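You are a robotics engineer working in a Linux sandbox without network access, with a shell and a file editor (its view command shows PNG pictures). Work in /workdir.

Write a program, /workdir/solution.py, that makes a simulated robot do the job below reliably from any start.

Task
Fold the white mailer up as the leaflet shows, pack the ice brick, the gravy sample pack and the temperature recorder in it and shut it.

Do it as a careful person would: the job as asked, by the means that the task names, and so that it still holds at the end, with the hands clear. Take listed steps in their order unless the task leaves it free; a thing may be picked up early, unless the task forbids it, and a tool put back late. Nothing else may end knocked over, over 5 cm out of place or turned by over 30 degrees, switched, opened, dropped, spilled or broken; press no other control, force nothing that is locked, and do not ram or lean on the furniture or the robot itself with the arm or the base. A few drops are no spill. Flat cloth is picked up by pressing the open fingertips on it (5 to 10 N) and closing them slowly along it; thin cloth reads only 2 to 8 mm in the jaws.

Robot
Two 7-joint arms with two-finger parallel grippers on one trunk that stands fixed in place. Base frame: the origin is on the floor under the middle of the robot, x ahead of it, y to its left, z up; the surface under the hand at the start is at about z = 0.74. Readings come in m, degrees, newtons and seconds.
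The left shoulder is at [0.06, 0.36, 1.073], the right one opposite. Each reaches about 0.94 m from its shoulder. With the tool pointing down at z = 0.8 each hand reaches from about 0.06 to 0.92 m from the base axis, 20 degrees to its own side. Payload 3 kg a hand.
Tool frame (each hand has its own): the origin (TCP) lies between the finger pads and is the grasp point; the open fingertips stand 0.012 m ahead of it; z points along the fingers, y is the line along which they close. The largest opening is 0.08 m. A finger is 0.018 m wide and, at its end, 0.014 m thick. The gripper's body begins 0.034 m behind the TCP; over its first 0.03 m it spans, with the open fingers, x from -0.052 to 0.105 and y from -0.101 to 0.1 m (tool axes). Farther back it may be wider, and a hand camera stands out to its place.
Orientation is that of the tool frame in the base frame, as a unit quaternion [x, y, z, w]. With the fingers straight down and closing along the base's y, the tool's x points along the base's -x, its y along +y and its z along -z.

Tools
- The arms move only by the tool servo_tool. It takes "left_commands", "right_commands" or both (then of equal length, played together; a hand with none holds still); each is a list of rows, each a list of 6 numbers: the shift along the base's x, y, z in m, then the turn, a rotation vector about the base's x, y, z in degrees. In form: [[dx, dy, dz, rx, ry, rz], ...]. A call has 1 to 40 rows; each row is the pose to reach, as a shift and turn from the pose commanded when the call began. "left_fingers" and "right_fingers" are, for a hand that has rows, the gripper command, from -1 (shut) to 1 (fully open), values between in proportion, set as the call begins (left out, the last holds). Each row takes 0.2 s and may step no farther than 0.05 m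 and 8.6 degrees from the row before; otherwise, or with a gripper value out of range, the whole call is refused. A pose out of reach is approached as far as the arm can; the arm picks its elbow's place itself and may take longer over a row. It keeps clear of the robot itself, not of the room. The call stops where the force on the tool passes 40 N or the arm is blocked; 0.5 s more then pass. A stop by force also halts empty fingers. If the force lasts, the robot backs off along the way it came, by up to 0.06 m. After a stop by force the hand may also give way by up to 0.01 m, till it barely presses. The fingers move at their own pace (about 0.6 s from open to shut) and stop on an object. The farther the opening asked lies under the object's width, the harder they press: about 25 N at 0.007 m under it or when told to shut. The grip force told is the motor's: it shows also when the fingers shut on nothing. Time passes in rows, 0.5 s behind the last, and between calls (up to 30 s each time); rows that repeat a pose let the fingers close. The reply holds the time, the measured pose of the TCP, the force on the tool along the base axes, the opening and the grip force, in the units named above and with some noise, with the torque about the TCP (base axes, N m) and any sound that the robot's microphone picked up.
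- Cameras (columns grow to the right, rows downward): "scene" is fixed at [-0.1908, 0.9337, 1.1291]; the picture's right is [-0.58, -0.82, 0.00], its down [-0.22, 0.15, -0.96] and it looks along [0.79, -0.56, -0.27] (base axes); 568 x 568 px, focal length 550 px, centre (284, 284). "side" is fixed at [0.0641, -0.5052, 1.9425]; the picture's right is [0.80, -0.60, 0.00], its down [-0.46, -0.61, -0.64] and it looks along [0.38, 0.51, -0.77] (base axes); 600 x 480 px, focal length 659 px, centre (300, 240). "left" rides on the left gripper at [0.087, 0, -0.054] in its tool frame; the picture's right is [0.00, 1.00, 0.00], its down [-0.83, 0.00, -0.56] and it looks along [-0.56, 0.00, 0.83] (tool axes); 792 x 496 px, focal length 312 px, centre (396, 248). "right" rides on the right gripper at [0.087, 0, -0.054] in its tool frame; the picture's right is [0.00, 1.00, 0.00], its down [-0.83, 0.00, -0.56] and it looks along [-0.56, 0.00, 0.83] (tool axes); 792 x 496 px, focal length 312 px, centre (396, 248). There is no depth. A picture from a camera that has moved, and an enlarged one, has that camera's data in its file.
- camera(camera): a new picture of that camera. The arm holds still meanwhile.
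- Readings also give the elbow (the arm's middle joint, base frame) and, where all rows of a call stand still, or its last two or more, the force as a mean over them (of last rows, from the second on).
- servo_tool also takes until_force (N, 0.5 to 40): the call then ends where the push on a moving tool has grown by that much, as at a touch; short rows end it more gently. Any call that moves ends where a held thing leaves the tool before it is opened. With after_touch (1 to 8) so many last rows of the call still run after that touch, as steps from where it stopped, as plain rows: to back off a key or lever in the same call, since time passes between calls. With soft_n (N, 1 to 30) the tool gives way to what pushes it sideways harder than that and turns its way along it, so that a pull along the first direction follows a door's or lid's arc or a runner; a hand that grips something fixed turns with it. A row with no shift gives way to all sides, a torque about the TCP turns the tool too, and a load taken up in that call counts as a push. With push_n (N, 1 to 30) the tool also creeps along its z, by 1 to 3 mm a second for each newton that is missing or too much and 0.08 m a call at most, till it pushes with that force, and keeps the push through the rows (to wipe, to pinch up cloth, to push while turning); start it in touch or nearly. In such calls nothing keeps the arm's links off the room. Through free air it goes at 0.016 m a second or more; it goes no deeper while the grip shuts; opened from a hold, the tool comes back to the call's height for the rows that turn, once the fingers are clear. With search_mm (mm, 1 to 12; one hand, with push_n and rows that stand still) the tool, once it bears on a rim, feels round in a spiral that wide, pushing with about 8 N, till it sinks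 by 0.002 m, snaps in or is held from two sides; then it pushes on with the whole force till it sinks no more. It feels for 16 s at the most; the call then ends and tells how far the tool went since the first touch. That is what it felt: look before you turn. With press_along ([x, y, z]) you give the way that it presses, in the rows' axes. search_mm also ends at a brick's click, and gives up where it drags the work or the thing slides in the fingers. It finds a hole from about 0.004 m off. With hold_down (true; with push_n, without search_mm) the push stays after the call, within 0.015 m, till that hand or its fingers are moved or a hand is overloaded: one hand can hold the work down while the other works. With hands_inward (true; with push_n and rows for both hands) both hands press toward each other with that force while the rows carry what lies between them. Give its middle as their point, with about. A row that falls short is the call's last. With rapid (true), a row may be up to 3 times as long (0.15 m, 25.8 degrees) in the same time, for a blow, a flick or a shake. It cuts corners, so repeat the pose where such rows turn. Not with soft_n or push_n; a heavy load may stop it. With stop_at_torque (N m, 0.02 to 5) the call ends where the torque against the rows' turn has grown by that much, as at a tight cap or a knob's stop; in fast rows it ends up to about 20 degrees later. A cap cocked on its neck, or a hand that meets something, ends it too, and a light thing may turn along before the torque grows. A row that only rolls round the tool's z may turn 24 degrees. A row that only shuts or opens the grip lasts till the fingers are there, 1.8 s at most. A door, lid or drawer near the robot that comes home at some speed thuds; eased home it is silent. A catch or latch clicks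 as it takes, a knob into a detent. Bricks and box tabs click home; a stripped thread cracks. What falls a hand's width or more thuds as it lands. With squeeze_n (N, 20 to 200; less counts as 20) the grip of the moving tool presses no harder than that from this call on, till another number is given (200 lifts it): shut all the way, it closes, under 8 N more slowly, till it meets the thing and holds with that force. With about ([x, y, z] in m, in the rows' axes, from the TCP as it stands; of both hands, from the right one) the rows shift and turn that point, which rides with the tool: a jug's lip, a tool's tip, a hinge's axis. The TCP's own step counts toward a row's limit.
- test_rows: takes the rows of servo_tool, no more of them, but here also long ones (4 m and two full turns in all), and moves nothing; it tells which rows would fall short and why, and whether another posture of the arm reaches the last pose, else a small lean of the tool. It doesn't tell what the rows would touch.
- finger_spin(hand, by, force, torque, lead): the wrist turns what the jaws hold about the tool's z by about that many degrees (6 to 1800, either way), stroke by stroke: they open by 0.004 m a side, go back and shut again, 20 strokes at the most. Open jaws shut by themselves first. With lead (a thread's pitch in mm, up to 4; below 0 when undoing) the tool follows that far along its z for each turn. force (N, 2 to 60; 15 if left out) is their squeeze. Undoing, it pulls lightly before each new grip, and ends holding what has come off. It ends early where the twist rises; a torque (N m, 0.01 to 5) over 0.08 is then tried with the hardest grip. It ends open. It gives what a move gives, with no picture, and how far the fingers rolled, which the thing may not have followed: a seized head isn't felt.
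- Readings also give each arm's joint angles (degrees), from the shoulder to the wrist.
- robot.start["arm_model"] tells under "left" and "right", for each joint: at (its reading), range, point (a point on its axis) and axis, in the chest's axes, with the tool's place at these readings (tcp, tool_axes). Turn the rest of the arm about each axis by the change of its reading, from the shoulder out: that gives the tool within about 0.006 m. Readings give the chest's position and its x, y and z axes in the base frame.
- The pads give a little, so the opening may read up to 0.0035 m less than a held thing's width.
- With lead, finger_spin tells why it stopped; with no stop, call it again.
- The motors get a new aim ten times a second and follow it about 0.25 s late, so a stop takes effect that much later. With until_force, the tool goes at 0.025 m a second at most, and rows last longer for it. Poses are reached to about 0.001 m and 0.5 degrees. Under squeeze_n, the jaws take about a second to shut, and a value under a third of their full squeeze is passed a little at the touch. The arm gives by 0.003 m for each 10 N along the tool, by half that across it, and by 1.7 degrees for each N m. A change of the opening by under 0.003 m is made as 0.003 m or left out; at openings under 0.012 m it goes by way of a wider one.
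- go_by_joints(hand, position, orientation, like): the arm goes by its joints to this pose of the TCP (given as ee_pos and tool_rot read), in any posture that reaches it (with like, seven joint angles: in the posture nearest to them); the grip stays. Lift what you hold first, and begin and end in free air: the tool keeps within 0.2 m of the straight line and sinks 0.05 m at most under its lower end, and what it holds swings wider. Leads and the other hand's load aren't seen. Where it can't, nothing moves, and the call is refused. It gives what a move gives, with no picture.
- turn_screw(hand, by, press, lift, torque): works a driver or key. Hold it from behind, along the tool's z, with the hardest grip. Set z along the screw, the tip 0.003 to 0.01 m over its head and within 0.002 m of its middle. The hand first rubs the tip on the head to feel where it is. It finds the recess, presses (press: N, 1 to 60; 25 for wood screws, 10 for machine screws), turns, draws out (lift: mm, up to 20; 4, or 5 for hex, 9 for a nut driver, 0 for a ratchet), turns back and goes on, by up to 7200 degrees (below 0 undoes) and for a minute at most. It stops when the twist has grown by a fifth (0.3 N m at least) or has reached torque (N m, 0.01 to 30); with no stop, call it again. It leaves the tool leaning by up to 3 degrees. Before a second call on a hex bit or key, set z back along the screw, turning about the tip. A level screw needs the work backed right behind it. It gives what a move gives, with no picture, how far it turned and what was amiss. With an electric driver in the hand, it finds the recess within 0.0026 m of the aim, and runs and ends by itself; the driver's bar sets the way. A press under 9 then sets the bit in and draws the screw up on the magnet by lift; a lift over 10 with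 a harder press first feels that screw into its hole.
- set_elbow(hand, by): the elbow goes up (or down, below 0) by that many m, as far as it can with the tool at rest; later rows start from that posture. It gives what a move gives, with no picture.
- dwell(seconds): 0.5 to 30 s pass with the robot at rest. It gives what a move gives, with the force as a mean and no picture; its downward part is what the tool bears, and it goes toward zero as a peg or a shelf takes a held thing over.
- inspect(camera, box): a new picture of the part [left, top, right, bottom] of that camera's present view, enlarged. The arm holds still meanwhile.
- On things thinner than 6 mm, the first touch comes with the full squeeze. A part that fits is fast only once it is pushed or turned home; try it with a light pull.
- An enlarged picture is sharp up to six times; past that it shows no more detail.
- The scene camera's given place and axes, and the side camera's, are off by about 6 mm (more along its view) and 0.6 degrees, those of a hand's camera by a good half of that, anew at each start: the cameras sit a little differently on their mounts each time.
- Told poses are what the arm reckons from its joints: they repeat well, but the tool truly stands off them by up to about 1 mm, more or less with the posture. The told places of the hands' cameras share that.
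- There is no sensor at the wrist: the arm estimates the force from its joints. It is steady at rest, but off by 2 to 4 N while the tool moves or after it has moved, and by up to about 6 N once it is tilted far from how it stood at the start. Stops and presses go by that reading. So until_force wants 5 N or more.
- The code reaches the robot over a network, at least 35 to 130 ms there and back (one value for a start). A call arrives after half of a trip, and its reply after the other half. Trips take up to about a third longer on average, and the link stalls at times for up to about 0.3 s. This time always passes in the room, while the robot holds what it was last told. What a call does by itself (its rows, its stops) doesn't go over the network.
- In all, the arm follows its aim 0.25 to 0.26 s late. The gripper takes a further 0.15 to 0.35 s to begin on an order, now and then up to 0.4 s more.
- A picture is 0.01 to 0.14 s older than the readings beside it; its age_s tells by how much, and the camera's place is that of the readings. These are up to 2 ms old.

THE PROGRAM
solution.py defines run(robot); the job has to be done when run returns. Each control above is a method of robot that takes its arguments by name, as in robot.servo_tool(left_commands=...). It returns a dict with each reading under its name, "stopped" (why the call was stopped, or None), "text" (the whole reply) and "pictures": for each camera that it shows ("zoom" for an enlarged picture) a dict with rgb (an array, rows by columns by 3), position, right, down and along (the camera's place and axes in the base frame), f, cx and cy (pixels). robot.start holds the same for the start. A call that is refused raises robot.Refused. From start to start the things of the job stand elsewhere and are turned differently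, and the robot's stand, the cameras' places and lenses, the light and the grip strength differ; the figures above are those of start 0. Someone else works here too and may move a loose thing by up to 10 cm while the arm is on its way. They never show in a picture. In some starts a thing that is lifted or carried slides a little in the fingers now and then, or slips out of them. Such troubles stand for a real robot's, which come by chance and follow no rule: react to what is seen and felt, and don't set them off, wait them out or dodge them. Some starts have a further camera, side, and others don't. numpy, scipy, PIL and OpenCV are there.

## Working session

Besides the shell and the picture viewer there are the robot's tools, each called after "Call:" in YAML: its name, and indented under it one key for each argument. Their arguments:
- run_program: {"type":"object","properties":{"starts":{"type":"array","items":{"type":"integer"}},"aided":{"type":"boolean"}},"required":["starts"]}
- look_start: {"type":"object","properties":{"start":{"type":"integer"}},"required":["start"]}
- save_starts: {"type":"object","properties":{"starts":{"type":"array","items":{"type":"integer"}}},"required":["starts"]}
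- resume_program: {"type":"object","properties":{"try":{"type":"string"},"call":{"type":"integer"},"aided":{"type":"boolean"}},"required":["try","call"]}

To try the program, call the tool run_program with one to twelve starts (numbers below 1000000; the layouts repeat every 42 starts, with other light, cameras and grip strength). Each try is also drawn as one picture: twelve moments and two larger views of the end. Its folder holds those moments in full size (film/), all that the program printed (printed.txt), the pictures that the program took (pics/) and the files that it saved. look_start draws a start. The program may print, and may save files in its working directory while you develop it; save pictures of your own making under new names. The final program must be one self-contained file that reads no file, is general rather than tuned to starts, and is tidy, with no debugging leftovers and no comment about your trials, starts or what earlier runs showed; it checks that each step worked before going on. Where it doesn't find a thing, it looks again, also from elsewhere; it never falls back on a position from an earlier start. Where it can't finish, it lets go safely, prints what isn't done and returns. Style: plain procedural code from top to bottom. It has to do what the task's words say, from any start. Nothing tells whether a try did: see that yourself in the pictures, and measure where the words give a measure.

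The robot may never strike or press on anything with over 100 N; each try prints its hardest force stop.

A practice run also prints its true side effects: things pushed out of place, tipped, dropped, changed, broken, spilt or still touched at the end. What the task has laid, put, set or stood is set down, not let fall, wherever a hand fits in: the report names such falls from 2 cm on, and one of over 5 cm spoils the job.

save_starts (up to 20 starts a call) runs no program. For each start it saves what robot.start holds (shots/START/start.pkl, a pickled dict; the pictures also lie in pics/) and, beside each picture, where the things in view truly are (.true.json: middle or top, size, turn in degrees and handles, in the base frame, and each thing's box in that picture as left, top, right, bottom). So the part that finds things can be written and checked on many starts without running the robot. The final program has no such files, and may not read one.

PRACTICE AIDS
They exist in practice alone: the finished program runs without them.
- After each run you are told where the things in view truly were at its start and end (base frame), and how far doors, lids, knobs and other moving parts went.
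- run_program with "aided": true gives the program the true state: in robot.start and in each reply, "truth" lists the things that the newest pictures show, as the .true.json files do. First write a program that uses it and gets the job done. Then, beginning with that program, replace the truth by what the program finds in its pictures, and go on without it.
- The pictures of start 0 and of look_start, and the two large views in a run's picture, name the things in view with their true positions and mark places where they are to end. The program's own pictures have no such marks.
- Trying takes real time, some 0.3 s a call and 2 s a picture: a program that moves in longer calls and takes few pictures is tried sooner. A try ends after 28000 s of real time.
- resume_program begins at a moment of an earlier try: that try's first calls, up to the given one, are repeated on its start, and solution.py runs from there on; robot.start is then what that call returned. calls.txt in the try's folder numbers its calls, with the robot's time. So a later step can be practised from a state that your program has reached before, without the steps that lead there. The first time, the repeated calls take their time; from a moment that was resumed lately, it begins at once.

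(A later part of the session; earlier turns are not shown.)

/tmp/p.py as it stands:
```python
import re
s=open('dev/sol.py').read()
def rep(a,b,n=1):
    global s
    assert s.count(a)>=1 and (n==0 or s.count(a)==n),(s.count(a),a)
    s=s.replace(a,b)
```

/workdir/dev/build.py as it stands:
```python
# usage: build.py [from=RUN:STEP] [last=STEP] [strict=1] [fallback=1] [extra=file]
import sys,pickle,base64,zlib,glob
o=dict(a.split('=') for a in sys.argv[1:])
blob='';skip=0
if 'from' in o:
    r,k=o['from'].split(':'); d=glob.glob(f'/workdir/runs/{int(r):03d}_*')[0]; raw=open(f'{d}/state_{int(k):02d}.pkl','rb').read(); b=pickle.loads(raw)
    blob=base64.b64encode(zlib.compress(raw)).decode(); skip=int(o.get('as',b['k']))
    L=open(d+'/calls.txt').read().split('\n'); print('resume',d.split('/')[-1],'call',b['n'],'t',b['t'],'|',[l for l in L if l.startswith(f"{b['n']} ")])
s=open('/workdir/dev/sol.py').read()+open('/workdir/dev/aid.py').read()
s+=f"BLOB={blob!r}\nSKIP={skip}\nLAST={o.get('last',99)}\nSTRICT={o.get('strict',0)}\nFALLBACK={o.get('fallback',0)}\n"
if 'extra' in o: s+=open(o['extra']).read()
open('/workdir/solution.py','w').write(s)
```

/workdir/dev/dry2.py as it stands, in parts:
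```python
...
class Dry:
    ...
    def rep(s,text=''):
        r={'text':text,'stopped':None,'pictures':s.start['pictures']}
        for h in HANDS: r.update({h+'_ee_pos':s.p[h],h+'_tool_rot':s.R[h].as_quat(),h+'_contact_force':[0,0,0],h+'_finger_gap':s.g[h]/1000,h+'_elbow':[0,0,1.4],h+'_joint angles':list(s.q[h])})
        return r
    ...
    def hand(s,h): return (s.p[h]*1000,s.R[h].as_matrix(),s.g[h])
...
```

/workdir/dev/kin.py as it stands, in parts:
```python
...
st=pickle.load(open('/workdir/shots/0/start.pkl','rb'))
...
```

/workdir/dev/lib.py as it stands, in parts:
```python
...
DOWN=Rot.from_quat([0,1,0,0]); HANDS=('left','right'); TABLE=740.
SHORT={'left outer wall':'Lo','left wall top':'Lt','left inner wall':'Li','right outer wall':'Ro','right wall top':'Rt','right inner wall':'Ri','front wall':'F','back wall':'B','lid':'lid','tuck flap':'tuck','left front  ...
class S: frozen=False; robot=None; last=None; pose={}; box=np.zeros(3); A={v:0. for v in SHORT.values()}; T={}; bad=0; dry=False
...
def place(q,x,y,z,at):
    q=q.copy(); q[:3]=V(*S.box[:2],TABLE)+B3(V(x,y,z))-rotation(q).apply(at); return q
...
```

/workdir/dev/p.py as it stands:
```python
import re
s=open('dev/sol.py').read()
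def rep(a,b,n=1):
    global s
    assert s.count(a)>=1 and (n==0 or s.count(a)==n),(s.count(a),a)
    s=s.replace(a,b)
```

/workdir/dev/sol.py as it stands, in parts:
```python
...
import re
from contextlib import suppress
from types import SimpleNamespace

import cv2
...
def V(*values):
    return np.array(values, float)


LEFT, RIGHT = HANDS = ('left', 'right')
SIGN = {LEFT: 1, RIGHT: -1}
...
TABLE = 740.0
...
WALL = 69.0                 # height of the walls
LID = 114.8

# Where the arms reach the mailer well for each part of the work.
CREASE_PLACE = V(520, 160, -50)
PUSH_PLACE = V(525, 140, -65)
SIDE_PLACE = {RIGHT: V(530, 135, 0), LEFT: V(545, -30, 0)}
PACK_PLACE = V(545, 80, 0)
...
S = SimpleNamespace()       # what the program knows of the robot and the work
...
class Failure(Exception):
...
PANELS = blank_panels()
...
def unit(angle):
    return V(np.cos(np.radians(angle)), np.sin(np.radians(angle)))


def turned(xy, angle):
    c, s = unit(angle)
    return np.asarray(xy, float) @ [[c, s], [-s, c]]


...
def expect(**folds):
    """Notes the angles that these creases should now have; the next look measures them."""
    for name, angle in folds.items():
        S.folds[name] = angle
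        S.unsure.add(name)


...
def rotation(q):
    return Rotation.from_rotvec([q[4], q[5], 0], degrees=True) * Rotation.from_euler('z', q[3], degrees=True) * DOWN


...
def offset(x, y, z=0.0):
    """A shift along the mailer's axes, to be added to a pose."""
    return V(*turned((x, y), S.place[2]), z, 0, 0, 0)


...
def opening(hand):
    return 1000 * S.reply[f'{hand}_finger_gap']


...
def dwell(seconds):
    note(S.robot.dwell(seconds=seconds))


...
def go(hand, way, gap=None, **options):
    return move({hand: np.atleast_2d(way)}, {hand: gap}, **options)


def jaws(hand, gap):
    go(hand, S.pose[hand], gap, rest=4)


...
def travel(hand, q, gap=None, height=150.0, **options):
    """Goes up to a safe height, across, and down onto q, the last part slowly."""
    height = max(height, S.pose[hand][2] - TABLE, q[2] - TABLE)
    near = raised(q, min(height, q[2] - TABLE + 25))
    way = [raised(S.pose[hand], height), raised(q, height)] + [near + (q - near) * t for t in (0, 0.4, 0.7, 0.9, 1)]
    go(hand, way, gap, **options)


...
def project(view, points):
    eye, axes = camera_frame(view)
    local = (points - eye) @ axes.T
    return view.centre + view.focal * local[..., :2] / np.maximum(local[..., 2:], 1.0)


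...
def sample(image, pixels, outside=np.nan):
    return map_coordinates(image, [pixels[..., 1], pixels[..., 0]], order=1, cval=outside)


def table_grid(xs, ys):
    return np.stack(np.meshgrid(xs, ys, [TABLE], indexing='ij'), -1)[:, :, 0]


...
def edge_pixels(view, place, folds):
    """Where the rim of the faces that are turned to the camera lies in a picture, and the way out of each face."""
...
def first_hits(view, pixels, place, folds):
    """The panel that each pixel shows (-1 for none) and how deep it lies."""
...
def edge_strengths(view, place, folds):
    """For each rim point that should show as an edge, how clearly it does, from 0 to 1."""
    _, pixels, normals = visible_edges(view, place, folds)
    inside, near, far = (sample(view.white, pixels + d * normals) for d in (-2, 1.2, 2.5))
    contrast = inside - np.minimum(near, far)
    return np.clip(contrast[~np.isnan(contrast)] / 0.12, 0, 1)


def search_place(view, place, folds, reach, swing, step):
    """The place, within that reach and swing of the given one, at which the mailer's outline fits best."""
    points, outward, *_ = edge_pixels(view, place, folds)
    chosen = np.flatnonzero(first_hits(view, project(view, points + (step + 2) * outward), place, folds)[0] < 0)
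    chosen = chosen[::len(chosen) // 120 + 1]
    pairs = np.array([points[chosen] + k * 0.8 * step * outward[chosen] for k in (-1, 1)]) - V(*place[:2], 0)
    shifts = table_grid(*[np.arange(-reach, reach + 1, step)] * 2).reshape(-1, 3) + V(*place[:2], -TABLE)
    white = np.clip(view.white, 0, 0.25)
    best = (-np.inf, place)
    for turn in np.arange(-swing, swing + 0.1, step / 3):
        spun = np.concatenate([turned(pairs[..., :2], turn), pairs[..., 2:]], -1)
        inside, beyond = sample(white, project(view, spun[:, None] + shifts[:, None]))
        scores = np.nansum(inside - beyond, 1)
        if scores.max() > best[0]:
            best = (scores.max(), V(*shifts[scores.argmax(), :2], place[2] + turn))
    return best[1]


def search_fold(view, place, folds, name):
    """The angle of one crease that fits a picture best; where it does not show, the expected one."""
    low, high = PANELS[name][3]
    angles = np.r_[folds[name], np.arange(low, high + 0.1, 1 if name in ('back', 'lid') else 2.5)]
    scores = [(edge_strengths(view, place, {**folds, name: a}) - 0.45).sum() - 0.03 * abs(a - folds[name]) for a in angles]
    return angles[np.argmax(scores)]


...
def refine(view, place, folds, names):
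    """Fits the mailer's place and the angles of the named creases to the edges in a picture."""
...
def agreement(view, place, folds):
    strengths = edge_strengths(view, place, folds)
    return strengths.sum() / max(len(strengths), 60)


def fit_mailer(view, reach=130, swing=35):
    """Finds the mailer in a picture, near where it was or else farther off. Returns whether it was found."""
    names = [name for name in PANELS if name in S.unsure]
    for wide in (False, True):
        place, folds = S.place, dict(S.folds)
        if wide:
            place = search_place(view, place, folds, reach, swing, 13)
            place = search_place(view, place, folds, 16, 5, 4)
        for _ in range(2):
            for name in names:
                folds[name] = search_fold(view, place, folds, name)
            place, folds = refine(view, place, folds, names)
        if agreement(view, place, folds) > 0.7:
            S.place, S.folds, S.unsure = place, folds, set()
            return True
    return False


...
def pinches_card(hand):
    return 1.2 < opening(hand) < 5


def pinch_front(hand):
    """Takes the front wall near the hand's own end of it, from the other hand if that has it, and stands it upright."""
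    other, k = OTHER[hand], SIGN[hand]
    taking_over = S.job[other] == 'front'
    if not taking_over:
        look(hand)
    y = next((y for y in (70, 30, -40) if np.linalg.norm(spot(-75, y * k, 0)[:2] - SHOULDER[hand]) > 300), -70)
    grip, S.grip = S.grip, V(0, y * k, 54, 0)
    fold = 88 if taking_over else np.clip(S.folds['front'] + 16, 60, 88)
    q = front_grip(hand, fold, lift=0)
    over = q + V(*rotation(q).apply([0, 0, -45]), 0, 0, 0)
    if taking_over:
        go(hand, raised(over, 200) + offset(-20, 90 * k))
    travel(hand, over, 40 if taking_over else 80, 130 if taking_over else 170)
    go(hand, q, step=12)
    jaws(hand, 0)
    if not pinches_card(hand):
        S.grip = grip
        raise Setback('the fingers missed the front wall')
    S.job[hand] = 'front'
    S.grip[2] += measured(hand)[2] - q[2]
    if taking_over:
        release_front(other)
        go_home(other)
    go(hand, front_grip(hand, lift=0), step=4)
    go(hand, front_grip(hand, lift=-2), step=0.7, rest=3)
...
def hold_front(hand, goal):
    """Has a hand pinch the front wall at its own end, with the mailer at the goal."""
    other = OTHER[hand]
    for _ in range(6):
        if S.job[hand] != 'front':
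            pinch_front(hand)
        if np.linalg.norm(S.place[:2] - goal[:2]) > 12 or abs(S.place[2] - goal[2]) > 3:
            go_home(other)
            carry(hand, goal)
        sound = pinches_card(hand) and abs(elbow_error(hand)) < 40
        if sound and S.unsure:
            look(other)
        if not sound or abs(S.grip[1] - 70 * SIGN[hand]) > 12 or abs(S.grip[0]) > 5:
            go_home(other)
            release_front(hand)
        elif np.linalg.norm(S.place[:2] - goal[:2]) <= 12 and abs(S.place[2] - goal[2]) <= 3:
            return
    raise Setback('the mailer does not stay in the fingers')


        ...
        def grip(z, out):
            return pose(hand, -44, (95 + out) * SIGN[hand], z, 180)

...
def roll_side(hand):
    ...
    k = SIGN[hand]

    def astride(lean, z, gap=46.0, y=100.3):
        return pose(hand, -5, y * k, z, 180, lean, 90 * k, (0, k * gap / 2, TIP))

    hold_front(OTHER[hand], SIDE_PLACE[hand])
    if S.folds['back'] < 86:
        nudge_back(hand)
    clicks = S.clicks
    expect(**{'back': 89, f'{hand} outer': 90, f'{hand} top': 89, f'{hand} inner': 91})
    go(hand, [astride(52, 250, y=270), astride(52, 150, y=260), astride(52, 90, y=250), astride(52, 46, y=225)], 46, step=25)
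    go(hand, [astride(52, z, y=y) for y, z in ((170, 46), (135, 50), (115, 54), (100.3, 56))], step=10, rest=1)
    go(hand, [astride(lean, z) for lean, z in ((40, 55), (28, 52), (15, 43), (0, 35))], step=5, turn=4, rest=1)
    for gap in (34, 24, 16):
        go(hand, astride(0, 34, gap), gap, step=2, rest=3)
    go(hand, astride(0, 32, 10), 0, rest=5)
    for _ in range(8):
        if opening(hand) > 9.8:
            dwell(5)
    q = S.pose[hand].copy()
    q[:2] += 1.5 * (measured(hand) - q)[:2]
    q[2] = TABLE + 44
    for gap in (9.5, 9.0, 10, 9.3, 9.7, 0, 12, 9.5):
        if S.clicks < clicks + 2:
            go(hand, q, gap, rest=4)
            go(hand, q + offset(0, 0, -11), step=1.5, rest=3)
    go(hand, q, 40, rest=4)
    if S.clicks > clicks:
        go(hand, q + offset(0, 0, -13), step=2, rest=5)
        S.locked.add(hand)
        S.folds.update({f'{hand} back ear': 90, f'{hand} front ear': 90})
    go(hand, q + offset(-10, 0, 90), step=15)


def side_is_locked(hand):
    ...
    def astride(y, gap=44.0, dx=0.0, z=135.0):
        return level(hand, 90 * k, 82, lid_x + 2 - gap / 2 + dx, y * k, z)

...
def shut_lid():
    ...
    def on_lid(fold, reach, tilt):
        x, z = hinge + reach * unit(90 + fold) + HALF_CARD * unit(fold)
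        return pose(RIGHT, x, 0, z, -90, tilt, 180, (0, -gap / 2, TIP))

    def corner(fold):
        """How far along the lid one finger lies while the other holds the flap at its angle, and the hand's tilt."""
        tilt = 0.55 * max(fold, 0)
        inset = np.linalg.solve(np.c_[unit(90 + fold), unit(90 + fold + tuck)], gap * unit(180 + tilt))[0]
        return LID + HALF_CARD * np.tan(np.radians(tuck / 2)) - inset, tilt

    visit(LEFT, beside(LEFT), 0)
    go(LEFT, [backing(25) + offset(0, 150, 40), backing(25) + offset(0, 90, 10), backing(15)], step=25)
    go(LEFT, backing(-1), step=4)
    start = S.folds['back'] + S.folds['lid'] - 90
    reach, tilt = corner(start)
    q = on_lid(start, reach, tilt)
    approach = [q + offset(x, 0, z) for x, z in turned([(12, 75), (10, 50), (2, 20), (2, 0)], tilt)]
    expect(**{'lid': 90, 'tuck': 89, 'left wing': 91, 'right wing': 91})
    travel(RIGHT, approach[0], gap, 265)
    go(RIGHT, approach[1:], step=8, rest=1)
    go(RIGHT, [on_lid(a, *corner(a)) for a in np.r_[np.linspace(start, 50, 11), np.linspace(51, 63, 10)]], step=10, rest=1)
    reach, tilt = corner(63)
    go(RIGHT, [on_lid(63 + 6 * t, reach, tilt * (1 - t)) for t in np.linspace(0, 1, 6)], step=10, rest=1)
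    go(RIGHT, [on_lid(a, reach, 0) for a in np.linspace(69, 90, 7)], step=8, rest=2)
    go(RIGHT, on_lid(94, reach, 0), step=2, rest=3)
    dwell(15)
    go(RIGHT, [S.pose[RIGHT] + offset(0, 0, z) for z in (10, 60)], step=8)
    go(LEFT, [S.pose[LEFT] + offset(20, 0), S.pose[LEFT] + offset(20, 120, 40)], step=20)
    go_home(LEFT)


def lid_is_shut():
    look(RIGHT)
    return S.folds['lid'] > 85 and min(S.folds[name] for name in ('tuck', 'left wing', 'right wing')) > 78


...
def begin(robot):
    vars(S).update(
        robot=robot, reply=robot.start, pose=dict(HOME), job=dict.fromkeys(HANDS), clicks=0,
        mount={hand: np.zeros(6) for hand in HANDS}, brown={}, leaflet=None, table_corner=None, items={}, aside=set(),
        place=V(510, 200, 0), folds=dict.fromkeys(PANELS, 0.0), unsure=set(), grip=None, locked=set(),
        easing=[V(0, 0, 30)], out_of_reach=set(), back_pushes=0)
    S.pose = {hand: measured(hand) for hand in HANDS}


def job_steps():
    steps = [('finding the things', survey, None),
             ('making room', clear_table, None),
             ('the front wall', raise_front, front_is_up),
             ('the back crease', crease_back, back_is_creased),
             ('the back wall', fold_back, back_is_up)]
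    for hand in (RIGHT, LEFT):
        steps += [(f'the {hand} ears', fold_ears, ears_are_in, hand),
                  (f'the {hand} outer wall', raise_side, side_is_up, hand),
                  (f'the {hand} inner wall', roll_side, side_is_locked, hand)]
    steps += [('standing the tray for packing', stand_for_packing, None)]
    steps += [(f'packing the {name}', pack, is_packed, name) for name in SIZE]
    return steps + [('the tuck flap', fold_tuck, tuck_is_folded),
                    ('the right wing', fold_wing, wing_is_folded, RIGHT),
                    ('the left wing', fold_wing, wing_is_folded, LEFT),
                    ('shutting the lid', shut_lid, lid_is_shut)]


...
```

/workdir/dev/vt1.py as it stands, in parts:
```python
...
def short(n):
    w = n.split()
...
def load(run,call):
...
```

View /workdir/pics/a.png

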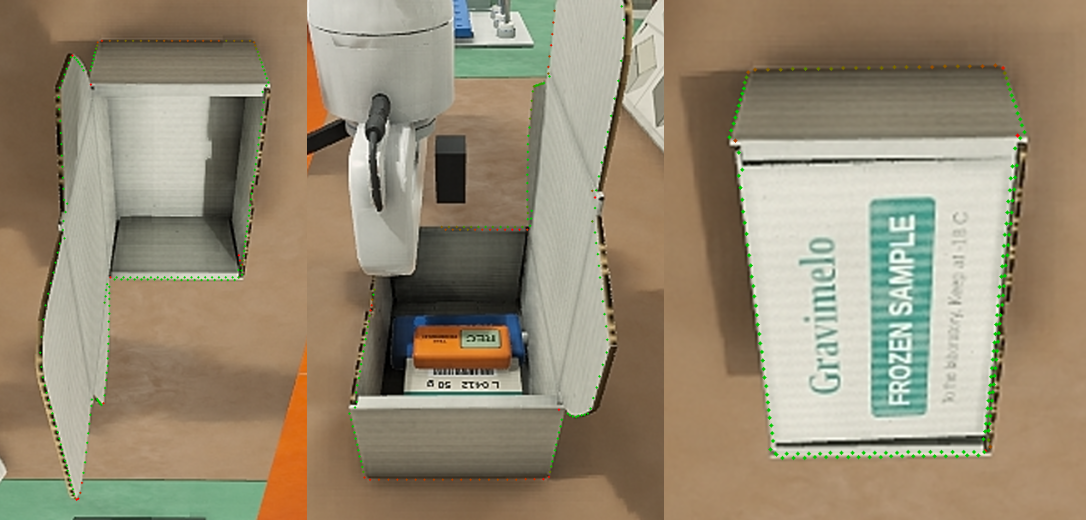

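```bash
cd /workdir && tail -45 solution.py | cut -c1-220 | grep -v '^BLOB'; cut -c1-170 runs/076_start0/log.txt | sed -E 's/ j\[[^]]*\]//g' | tail -32
```

```text
_achieve = achieve
def achieve(act, check, *args):
    D.k += 1
    if D.k <= SKIP: return
    pickle.dump(dict(S=state(), k=D.k - 1, n=D.n, t=D.t), open(f'state_{D.k - 1:02d}.pkl', 'wb'))
    if D.k > LAST + 1: raise SystemExit
    log(f'== {D.k - 1} {act.__name__} {args} after call {D.n} t={D.t:.1f}')
    def checked(*a):
        ok = check(*a); log('CHECK', check.__name__, ok if ok else 'FAILED')
        if not ok and STRICT: raise SystemExit
        return ok
    _achieve(act, checked if check else None, *args)
_begin = begin
def begin(robot):
    if BLOB:
        b = pickle.loads(zlib.decompress(base64.b64decode(BLOB))); vars(S).update(b['S']); S.robot = Proxy(robot); D.n = b['n']
    else: _begin(Proxy(robot))
_run = run
def run(robot):
    try: _run(robot)
    except SystemExit: log('EXIT')
    except Exception: log(traceback.format_exc()); raise
    log('END', D.t, D.n)
SKIP=10
LAST=99
STRICT=0
FALLBACK=0
def roll_side(hand):
    k = SIGN[hand]; K=('Lo','Lt','Li','back','front','Lbe','Lfe')
    def astride(lean, z, gap=46.0, y=100.3):
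        return pose(hand, -5, y * k, z, 180, lean, 90 * k, (0, k * gap / 2, TIP))
    go(hand, [astride(52, 250, y=270), astride(52, 150, y=260), astride(52, 90, y=250), astride(52, 46, y=225)], 46, step=25)
    go(hand, [astride(52, z, y=y) for y, z in ((170, 46), (135, 50), (115, 54), (100.3, 56))], step=10, rest=1)
    go(hand, [astride(lean, z) for lean, z in ((40, 55), (28, 52), (15, 43), (0, 35))], step=5, turn=4, rest=1)
    snap('46', hand, K)
    go(hand, astride(0, 31, 34), 34, step=2, rest=3)
    go(hand, astride(0, 30, 26), 26, step=2, rest=3); snap('26', hand, K)
    go(hand, astride(0, 30, 14), 0, rest=5); snap('shut', hand, K)
    for i in range(6):
        g = opening(hand)
        if g < 9.8: break
        go(hand, astride(0, 30, g), g + 8, rest=3); snap('open', hand, K)
        go(hand, astride(0, 30, 12), 0, rest=5); snap('shut', hand, K)
    raise SystemExit
== 10 roll_side ('left',) after call 291 t=0.0
 #292 743s servo roll_side:1628 l24 m[-5. 220.7 71.6] F[0.7 -2.8 3. ] g46.0/0
 #293 747s servo roll_side:1629 l16 m[-4.7 96.8 82. ] F[2.7 2.1 1.8] g45.8/0
 #294 750s servo roll_side:1630 l15 m[-5.2 77. 48.5] F[0.9 -1.4 2.4] g46.0/0
 #295 750s camer snap:1547<roll_side:1631
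S 46 [ 0.7 -1.7  0.1] front=88.0 Lo=90.3 Lt=99.6 Li=34.4 Lbe=89.9 Lfe=89.9
 #296 752s servo roll_side:1632 l7 m[-5.2 83.1 44.4] F[0.6 -4.9 1.9] g34.3/1
 #297 754s servo roll_side:1633 l6 m[-4.9 87. 42.5] F[-0.3 -4.6 0.5] g24.4/1
 #298 754s camer snap:1547<roll_side:1633
S 26 [ 0.7 -0.7  0.1] front=88.0 Lo=90.3 Lt=99.3 Li=60.7 Lbe=89.8 Lfe=89.8
 #299 756s servo roll_side:1634 l6 m[-5. 91.2 44.8] F[1.9 -4.9 1.6] g18.7/25
 #300 756s camer snap:1547<roll_side:1634
S shut [0.7 0.3 0.1] front=87.9 Lo=89.1 Lt=86.5 Li=79.7 Lbe=89.5 Lfe=89.5
 #301 757s servo roll_side:1638 l4 m[-4.8 90.5 42.8] F[0.1 -2.2 0.4] g26.8/1
 #302 757s camer snap:1547<roll_side:1638
S open [ 0.7 -0.7  0.1] front=87.8 Lo=89.0 Lt=88.4 Li=74.7 Lbe=89.5 Lfe=89.4
 #303 759s servo roll_side:1639 l6 m[-4.4 94.1 44.6] F[0.3 -1.9 5.9] g9.1/25
 #304 759s camer snap:1547<roll_side:1639
S shut [ 1.7 -1.7  0.1] front=87.8 Lo=89.9 Lt=72.4 Li=107.7 Lbe=89.6 Lfe=89.6
EXIT
END 759.3 304
```

```bash
cd /workdir && cat > /tmp/e.py <<'EOF'
exec(open('/workdir/dev/p.py').read())
rep('''    for gap in (34, 24, 16):
        go(hand, astride(0, 34, gap), gap, step=2, rest=3)
    go(hand, astride(0, 32, 10), 0, rest=5)
    for _ in range(8):
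        if opening(hand) > 9.8:
            dwell(5)
''','''    go(hand, astride(0, 31, 34), 34, step=2, rest=3)
    go(hand, astride(0, 30, 26), 26, step=2, rest=3)
    go(hand, astride(0, 30, 14), 0, rest=5)
    for attempt in range(6):        # the tabs catch on the floor; each new bite takes them farther
        if opening(hand) > 9.8:
            dwell(0.5 + 2 * attempt)
        if opening(hand) > 9.8:
            go(hand, astride(0, 30, opening(hand)), opening(hand) + 8, rest=3)
            go(hand, astride(0, 30, 12), 0, rest=5)
''')
rep('''    clicks = S.clicks
    expect(**{'back': 89, f'{hand} outer': 90, f'{hand} top': 89, f'{hand} inner': 91})
''','''    clicks = S.clicks
    expect(**{'back': 88, f'{hand} outer': 70, f'{hand} top': 60, f'{hand} inner': 60})
''')
rep('''        S.locked.add(hand)
        S.folds.update({f'{hand} back ear': 90, f'{hand} front ear': 90})
''','''        S.locked.add(hand)
        bound = {'back': 89.5, 'front': 89, f'{hand} top': 88, f'{hand} inner': 92, f'{hand} back ear': 90, f'{hand} front ear': 90}
        S.folds.update({**bound, f'{hand} outer': 90})
        S.bound.update(bound)
''')
rep("    names = [name for name in PANELS if name in S.unsure]\n","    names = [name for name in PANELS if name in S.unsure - S.bound]\n")
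rep("grip=None, locked=set(),","grip=None, locked=set(), bound=set(),")
rep('''    for hand in (RIGHT, LEFT):
        steps += [(f'the {hand} ears', fold_ears, ears_are_in, hand),
                  (f'the {hand} outer wall', raise_side, side_is_up, hand),
                  (f'the {hand} inner wall', roll_side, side_is_locked, hand)]
''','''    steps += [(f'the {hand} ears', fold_ears, ears_are_in, hand) for hand in (RIGHT, LEFT)]
    steps += [(f'the {hand} outer wall', raise_side, side_is_up, hand) for hand in (LEFT, RIGHT)]
    steps += [(f'the {hand} inner wall', roll_side, side_is_locked, hand) for hand in (RIGHT, LEFT)]
''')
rep("LEFT: V(545, -30, 0)}","LEFT: V(545, 30, 0)}")
rep("for y in (70, 30, -40) if","for y in (FRONT_GRIP, 30, -40) if")
rep("abs(S.grip[1] - 70 * SIGN[hand]) > 12","abs(S.grip[1] - FRONT_GRIP * SIGN[hand]) > 12")
rep("LID = 114.8\n","LID = 114.8\nFRONT_GRIP = 62.0           # how far from its middle a hand pinches the front wall\n")
open('/workdir/dev/sol.py','w').write(s)
EOF
python3 /tmp/e.py && time SET="CARD=1" python3 dev/dry2.py 12 0 7 2>&1 | cut -c1-260
```

```text
start 0 [456. 249.   0.] calls 251 t 679
  pinch_front:925<hold_front:986<raise_side:1242 left card 1 cam/left inner row 3/4
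  pinch_front:926<hold_front:986<raise_side:1242 left card 1 cam/left inner row 0/5
  pinch_front:935<hold_front:986<raise_side:1242 left card 1 cam/left inner row 0/1
  pinch_front:936<hold_front:986<raise_side:1242 left card 1 cam/left inner row 2/6
  pinch_front:938<hold_front:986<raise_side:1242 left card 1 cam/left inner row 0/1
  roll_side:1287 hand 4 wrist/body2 row 12/15; arm -4 j6/l7 row 14/15 [ 44.  29. -14. 127.  17.  25.  16.] [ 19.  28.  17. 129. -23.  24. -36.]
  roll_side:1288 hand 7 body2/wrist row 0/7; arm -3 j6/l7 row 0/7 [ 44.  30. -14. 127.  17.  25.  16.] [ 19.  28.  17. 129. -23.  24. -36.]
start 7 [543. 179. -98.] calls 241 t 652
  pinch_front:925<hold_front:986<raise_side:1242 left card 1 cam/left inner row 3/4
  pinch_front:926<hold_front:986<raise_side:1242 left card 1 cam/left inner row 0/5
  pinch_front:935<hold_front:986<raise_side:1242 left card 1 cam/left inner row 0/1
  pinch_front:936<hold_front:986<raise_side:1242 left card 1 cam/left inner row 2/6
  pinch_front:938<hold_front:986<raise_side:1242 left card 1 cam/left inner row 0/1
  roll_side:1287 hand 4 wrist/body2 row 12/15; arm -4 j6/l7 row 14/15 [ 44.  29. -14. 127.  17.  25.  16.] [ 19.  28.  17. 129. -23.  24. -36.]
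  roll_side:1288 hand 7 body2/wrist row 0/7; arm -3 j6/l7 row 0/7 [ 44.  30. -14. 127.  17.  25.  16.] [ 19.  28.  17. 129. -23.  24. -36.]
real	0m18.725s
user	0m35.033s
sys	0m0.618s
```

```bash
cd /workdir && cat > /tmp/e.py <<'EOF'
exec(open('/workdir/dev/p.py').read())
rep("FRONT_GRIP = 62.0 ","FRONT_GRIP = 70.0 ")
rep('''    over = q + V(*rotation(q).apply([0, 0, -45]), 0, 0, 0)
    if taking_over:
''','''    inward = offset(0, -16 * k * taking_over)       # takes the camera down inside a raised side wall
    over = q + V(*rotation(q).apply([0, 0, -45]), 0, 0, 0) + inward
    if taking_over:
''')
rep('''    go(hand, q, step=12)
    jaws(hand, 0)
    if not pinches_card(hand):
        S.grip = grip''','''    go(hand, [q + inward, q], step=12)
    jaws(hand, 0)
    if not pinches_card(hand):
        S.grip = grip''')
open('/workdir/dev/sol.py','w').write(s)
EOF
python3 /tmp/e.py && SET="CARD=1" python3 dev/dry2.py 18 0 2>&1 | cut -c1-220; grep -n "def parts" -A14 dev/dry.py
cat > /tmp/t.py <<'EOF'
exec(open('/workdir/dev/vt1.py').read())
from multiprocessing import Pool
B={'back':89.5,'front':89}
for h in HANDS: B.update({f'{h} top':88,f'{h} inner':92,f'{h} back ear':90,f'{h} front ear':90})
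def one(c):
    v,p,f,b,j=load(75,c); S.folds.update(B); S.folds['left outer']=S.folds['right outer']=90; S.bound=set(B); st=(S.place.copy(),dict(S.folds),set(S.unsure))
    ok=fit_mailer(v); o=f'{c} {v.hand[0]} {ok} a{agreement(v,S.place,S.folds):.2f}/{len(edge_strengths(v,S.place,S.folds))} err{S.place-p} '+' '.join(f'{short(n)}={S.folds[n]:.0f}/{f.get(n,np.nan):.0f}' for n in st[2]-S.bound)
    good=dict(S.folds); rng=np.random.default_rng(c); neg=[]; wide=[]
    for i in range(8):
        d=V(*(rng.uniform(12,90)*unit(rng.uniform(0,360))),rng.uniform(-15,15)); pl,fo=p+d,good
        for _ in range(2): pl,fo=refine(v,pl,fo,[])
        if np.abs(pl-p).max()>5: neg.append(agreement(v,pl,fo))
        if i<3:
            S.place,S.folds,S.unsure=p+d,dict(st[1]),set(st[2]); ok=fit_mailer(v); wide.append((ok,round(float(np.abs(S.place-p).max()),1)))
    return o+f' neg{max(neg):.2f} {wide}'
for o in Pool(2).imap(one,(316,323,328,344,359,374,379,385,395,397,405,412,418,426,432,447)): print(o)
EOF
python3 /tmp/t.py
```

```text
start 0 [456. 249.   0.] calls 332 t 950
  pinch_front:926<hold_front:987<raise_side:1243 left card -5 cam/left inner row 5/6
  pinch_front:927<hold_front:987<raise_side:1243 left card -5 cam/left inner row 0/5
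  pinch_front:936<hold_front:987<raise_side:1243 left card -5 cam/left inner row 0/1
  pinch_front:937<hold_front:987<raise_side:1243 left card -6 cam/left inner row 0/6
  pinch_front:939<hold_front:987<raise_side:1243 left card -5 cam/left inner row 0/1
  roll_side:1288 hand 8 body2/wrist row 14/15; arm 3 j6/l7 row 14/15 [ 44.  29. -14. 127.  17.  25.  16.] [ 18.  28.  17. 130. -23.  23. -36.]
  release_front:950<pinch_front:934<hold_front:987<roll_side:1281 left card -5 cam/left inner row 0/5
8:def parts(gap,k=0):
9-    g=gap/2; I=np.eye(3); ry=lambda a:Rot.from_euler('y',a,degrees=True).as_matrix(); rx=lambda a:Rot.from_euler('x',a,degrees=True).as_matrix()
10-    P={'body':((0,0,-47),(21,101,13),I),'body2':((0,0,-83),(31,101,23),I),'aux':((-42,0,-62),(10,13,18),I),'cam':((87,0,-54),(13,13,15),ry(-34)),
11-       'strut':((60,0,-83),(34,5,5),ry(-35)),'wrist':((0,0,-180),(42,42,75),I)}
12-    if k: P['bulge']=((0,k*55,-140),(26,33,27),I)
13-    for s in(1,-1):
14-        P[f'tip{s}']=((0,s*(g+7),3),(9,7,9),I); P[f'fin{s}']=((0,s*(g+15),-20),(10,6,16),rx(22*s))
15-    return {k:(np.array(c,float),np.array(h,float),R) for k,(c,h,R) in P.items()}
16-def samples(P):
17-    o={}
18-    for k,(c,h,R) in P.items():
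19-        ax=[np.linspace(-x,x,max(2,int(2*x/14)+1)) for x in h]
20-        o[k]=np.stack(np.meshgrid(*ax),-1).reshape(-1,3)@R.T+c
21-    return o
22-def sdf(P,pts):
316 l True a0.95/151 err[-2.7 -0.7 -0.5] Lo=93/nan neg0.34 [(True, 2.8), (True, 2.7), (True, 2.7)]
323 l True a0.95/152 err[-4.1 -0.1 -0.6]  neg0.48 [(False, 29.0), (True, 4.1), (True, 4.1)]
328 r True a0.88/222 err[-1.5  1.4 -0.2]  neg0.32 [(True, 1.6), (True, 1.5), (True, 1.5)]
344 r True a0.93/180 err[0.6 0.3 0.1]  neg0.40 [(True, 0.6), (True, 0.6), (True, 0.6)]
359 r True a0.93/177 err[ 0.1  0.5 -0. ]  neg0.52 [(True, 0.6), (True, 0.5), (True, 0.5)]
374 r True a0.92/179 err[ 0.1  0.5 -0. ]  neg0.27 [(True, 0.5), (True, 0.5), (True, 0.4)]
379 l True a0.96/223 err[-0.1  0.7 -0.1]  neg0.38 [(True, 0.7), (True, 0.7), (True, 0.7)]
385 r True a0.80/166 err[0.8 2.4 0. ] lid=0/1 neg0.33 [(False, 32.2), (True, 2.4), (True, 2.3)]
395 r True a0.78/172 err[ 0.1  0.7 -0.1] lid=2/1 tuck=57/57 neg0.30 [(True, 0.8), (True, 0.8), (True, 0.7)]
397 r True a0.78/172 err[ 0.   0.4 -0.2] lid=2/1 neg0.38 [(True, 0.5), (True, 0.6), (True, 0.8)]
405 r True a0.81/181 err[ 0.6  2.3 -0.3] Rw=91/93 lid=1/-0 neg0.34 [(True, 2.3), (False, 63.8), (False, 24.8)]
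412 r False a0.53/213 err[-0.5  2.4 -0.1]  neg0.27 [(False, 66.7), (False, 16.3), (False, 60.3)]
418 l True a0.93/155 err[ 0.5 -1.  -0.2] lid=1/-0 neg0.31 [(True, 1.1), (False, 30.0), (True, 1.1)]
426 l True a0.94/161 err[ 0.4 -0.4 -0.2] Lw=92/93 lid=0/-1 neg0.43 [(True, 0.5), (False, 39.8), (True, 0.5)]
432 r True a0.87/227 err[-0.4  0.2  0.1] lid=0/-1 neg0.27 [(False, 53.6), (True, 0.4), (True, 0.3)]
447 r True a0.93/177 err[-0.3  1.8 -0.5] tuck=82/88 Rw=71/93 Lw=91/nan lid=87/91 neg0.25 [(True, 1.8), (True, 2.0), (True, 1.7)]
```

```bash
cd /workdir && cat > /tmp/e.py <<'EOF'
exec(open('/workdir/dev/p.py').read())
a=s.index('def search_place'); b=s.index('def search_fold')
s=s[:a]+'''def search_places(view, place, folds, reach, swing, step):
    """Yields distinct places within that reach and swing of the given one, first where the outline fits best."""
    points, outward, *_ = edge_pixels(view, place, folds)
    chosen = np.flatnonzero(first_hits(view, project(view, points + (step + 2) * outward), place, folds)[0] < 0)
    chosen = chosen[::len(chosen) // 120 + 1]
    pairs = np.array([points[chosen] + k * 0.8 * step * outward[chosen] for k in (-1, 1)]) - V(*place[:2], 0)
    shifts = table_grid(*[np.arange(-reach, reach + 1, step)] * 2).reshape(-1, 3) + V(*place[:2], -TABLE)
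    white = np.clip(view.white, 0, 0.25)
    places, scores = [], []
    for turn in np.arange(-swing, swing + 0.1, step / 3):
        spun = np.concatenate([turned(pairs[..., :2], turn), pairs[..., 2:]], -1)
        inside, beyond = sample(white, project(view, spun[:, None] + shifts[:, None]))
        places.append(shifts + V(0, 0, place[2] + turn))
        scores.append(np.nansum(inside - beyond, 1))
    places, scores = np.concatenate(places), np.concatenate(scores)
    while True:
        best = places[scores.argmax()]
        yield best
        scores[(np.abs(places - best) < (20, 20, 10)).all(1)] = -np.inf


def likely_places(view, reach, swing):
    yield S.place
    for place in islice(search_places(view, S.place, S.folds, reach, swing, 13), 5):
        yield next(search_places(view, place, S.folds, 16, 5, 4))


'''+s[b:]
rep("from contextlib import suppress\n","from contextlib import suppress\nfrom itertools import islice\n")
rep('''    scores = [(edge_strengths(view, place, {**folds, name: a}) - 0.45).sum() - 0.03 * abs(a - folds[name]) for a in angles]
    return angles[np.argmax(scores)]
''','''    scores = [(edge_strengths(view, place, {**folds, name: a}) - 0.45).sum() for a in angles]
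    return angles[np.argmax(scores - np.minimum(0.12 * np.abs(angles - folds[name]), 2.5))]
''')
rep('''    names = [name for name in PANELS if name in S.unsure - S.bound]
    for wide in (False, True):
        place, folds = S.place, dict(S.folds)
        if wide:
            place = search_place(view, place, folds, reach, swing, 13)
            place = search_place(view, place, folds, 16, 5, 4)
        for _ in range(2):''','''    loose = S.unsure - S.bound | ({'lid'} if S.bound else set())
    names = [name for name in PANELS if name in loose]
    for place in likely_places(view, reach, swing):
        folds = dict(S.folds)
        for _ in range(2):''')
open('/workdir/dev/sol.py','w').write(s)
EOF
python3 /tmp/e.py; time python3 /tmp/t.py
```

```text
316 l True a0.97/153 err[-0.9 -0.7 -0.3] Lo=89/nan neg0.30 [(True, 0.9), (True, 0.8), (True, 0.9)]
323 l True a0.97/152 err[-2.4  0.  -0.3]  neg0.31 [(True, 2.4), (True, 2.3), (True, 2.3)]
328 r True a0.89/222 err[-1.1  1.3 -0.2]  neg0.29 [(True, 1.3), (True, 1.2), (True, 1.3)]
344 r True a0.91/180 err[-0.4  0.5 -0. ]  neg0.45 [(True, 0.5), (True, 0.5), (True, 0.4)]
359 r True a0.91/177 err[-0.5  0.6 -0. ]  neg0.38 [(True, 0.6), (True, 0.6), (True, 0.6)]
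374 r True a0.87/176 err[-0.8 -0.1 -0.1]  neg0.27 [(True, 0.6), (True, 0.7), (True, 0.8)]
379 l True a0.96/223 err[-0.3  0.8 -0.1]  neg0.45 [(True, 0.8), (True, 0.8), (True, 0.7)]
385 r True a0.80/166 err[0.8 2.4 0. ] lid=0/1 neg0.33 [(True, 2.3), (True, 2.4), (True, 2.3)]
395 r True a0.78/172 err[ 0.1  0.8 -0.1] tuck=57/57 lid=2/1 neg0.30 [(True, 0.8), (True, 0.8), (True, 0.7)]
397 r True a0.78/172 err[ 0.   0.4 -0.2] lid=2/1 neg0.38 [(True, 0.5), (True, 0.6), (True, 0.8)]
405 r True a0.81/181 err[ 0.6  2.3 -0.3] Rw=91/93 lid=1/-0 neg0.34 [(True, 2.3), (True, 2.2), (True, 2.2)]
412 r True a0.89/217 err[-0.  -0.1 -0. ]  neg0.39 [(True, 0.1), (True, 0.1), (True, 0.1)]
418 l True a0.93/155 err[ 0.5 -1.  -0.2] lid=1/-0 neg0.30 [(True, 1.1), (True, 1.1), (True, 1.1)]
426 l True a0.94/162 err[ 0.5 -0.4 -0.1] Lw=92/93 lid=0/-1 neg0.43 [(True, 0.5), (True, 0.4), (True, 0.4)]
432 r True a0.87/227 err[-0.4  0.2  0.1] lid=0/-1 neg0.27 [(True, 0.4), (True, 0.4), (True, 0.3)]
447 r True a0.94/172 err[ 0.   1.9 -0.2] Rw=91/93 tuck=89/88 Lw=91/nan lid=86/91 neg0.26 [(True, 1.9), (True, 1.9), (True, 1.9)]
real	2m36.698s
user	4m41.710s
sys	0m2.201s
```

```bash
cd /workdir && cat > /tmp/e.py <<'EOF'
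exec(open('/workdir/dev/p.py').read())
rep("if agreement(view, place, folds) > 0.7:","if agreement(view, place, folds) > 0.65:")
rep("return S.folds['lid'] > 85 and","return S.folds['lid'] > 83 and")
a=s.index("    start = S.folds['back'] + S.folds['lid'] - 90\n    reach, tilt = corner(start)"); b=s.index("    go(RIGHT, on_lid(94, reach, 0), step=2, rest=3)")
s=s[:a]+'''    start = S.folds['back'] + S.folds['lid'] - 90
    expect(**{'lid': 90, 'tuck': 89, 'left wing': 91, 'right wing': 91})
    if start < 70:
        reach, tilt = corner(start)
        approach = [on_lid(start, reach, tilt) + offset(x, 0, z) for x, z in turned([(12, 75), (10, 50), (2, 20), (2, 0)], tilt)]
        travel(RIGHT, approach[0], gap, 265)
        go(RIGHT, approach[1:], step=8, rest=1)
        go(RIGHT, [on_lid(a, *corner(a)) for a in np.r_[np.linspace(start, 50, 11), np.linspace(51, 63, 10)]], step=10, rest=1)
        reach, tilt = corner(63)
        go(RIGHT, [on_lid(63 + 6 * t, reach, tilt * (1 - t)) for t in np.linspace(0, 1, 6)], step=10, rest=1)
    else:
        reach = corner(63)[0]
        travel(RIGHT, on_lid(66, reach, 0), gap, 200)
    go(RIGHT, [on_lid(a, reach, 0) for a in np.linspace(69, 90, 7)], step=8, rest=2)
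'''+s[b:]
open('/workdir/dev/sol.py','w').write(s)
EOF
python3 /tmp/e.py; python3 dev/dry2.py 18 3 | cut -c1-200; python3 dev/build.py last=2
```

```text
start 3 [541. 143.  64.] calls 305 t 894
  roll_side:1296 hand 8 body2/wrist row 14/15; arm 3 j6/l7 row 14/15 [ 44.  29. -14. 127.  17.  25.  16.] [ 18.  28.  17. 130. -23.  23. -36.]
  roll_side:1297 arm 4 j6/l7 row 0/7 [ 44.  30. -14. 127.  17.  25.  16.] [ 18.  28.  17. 130. -23.  23. -36.]
  roll_side:1298 arm 8 j6/l7 row 0/6 [ 43.  30. -14. 128.  17.  24.  15.] [ 18.  28.  17. 130. -23.  23. -36.]
```

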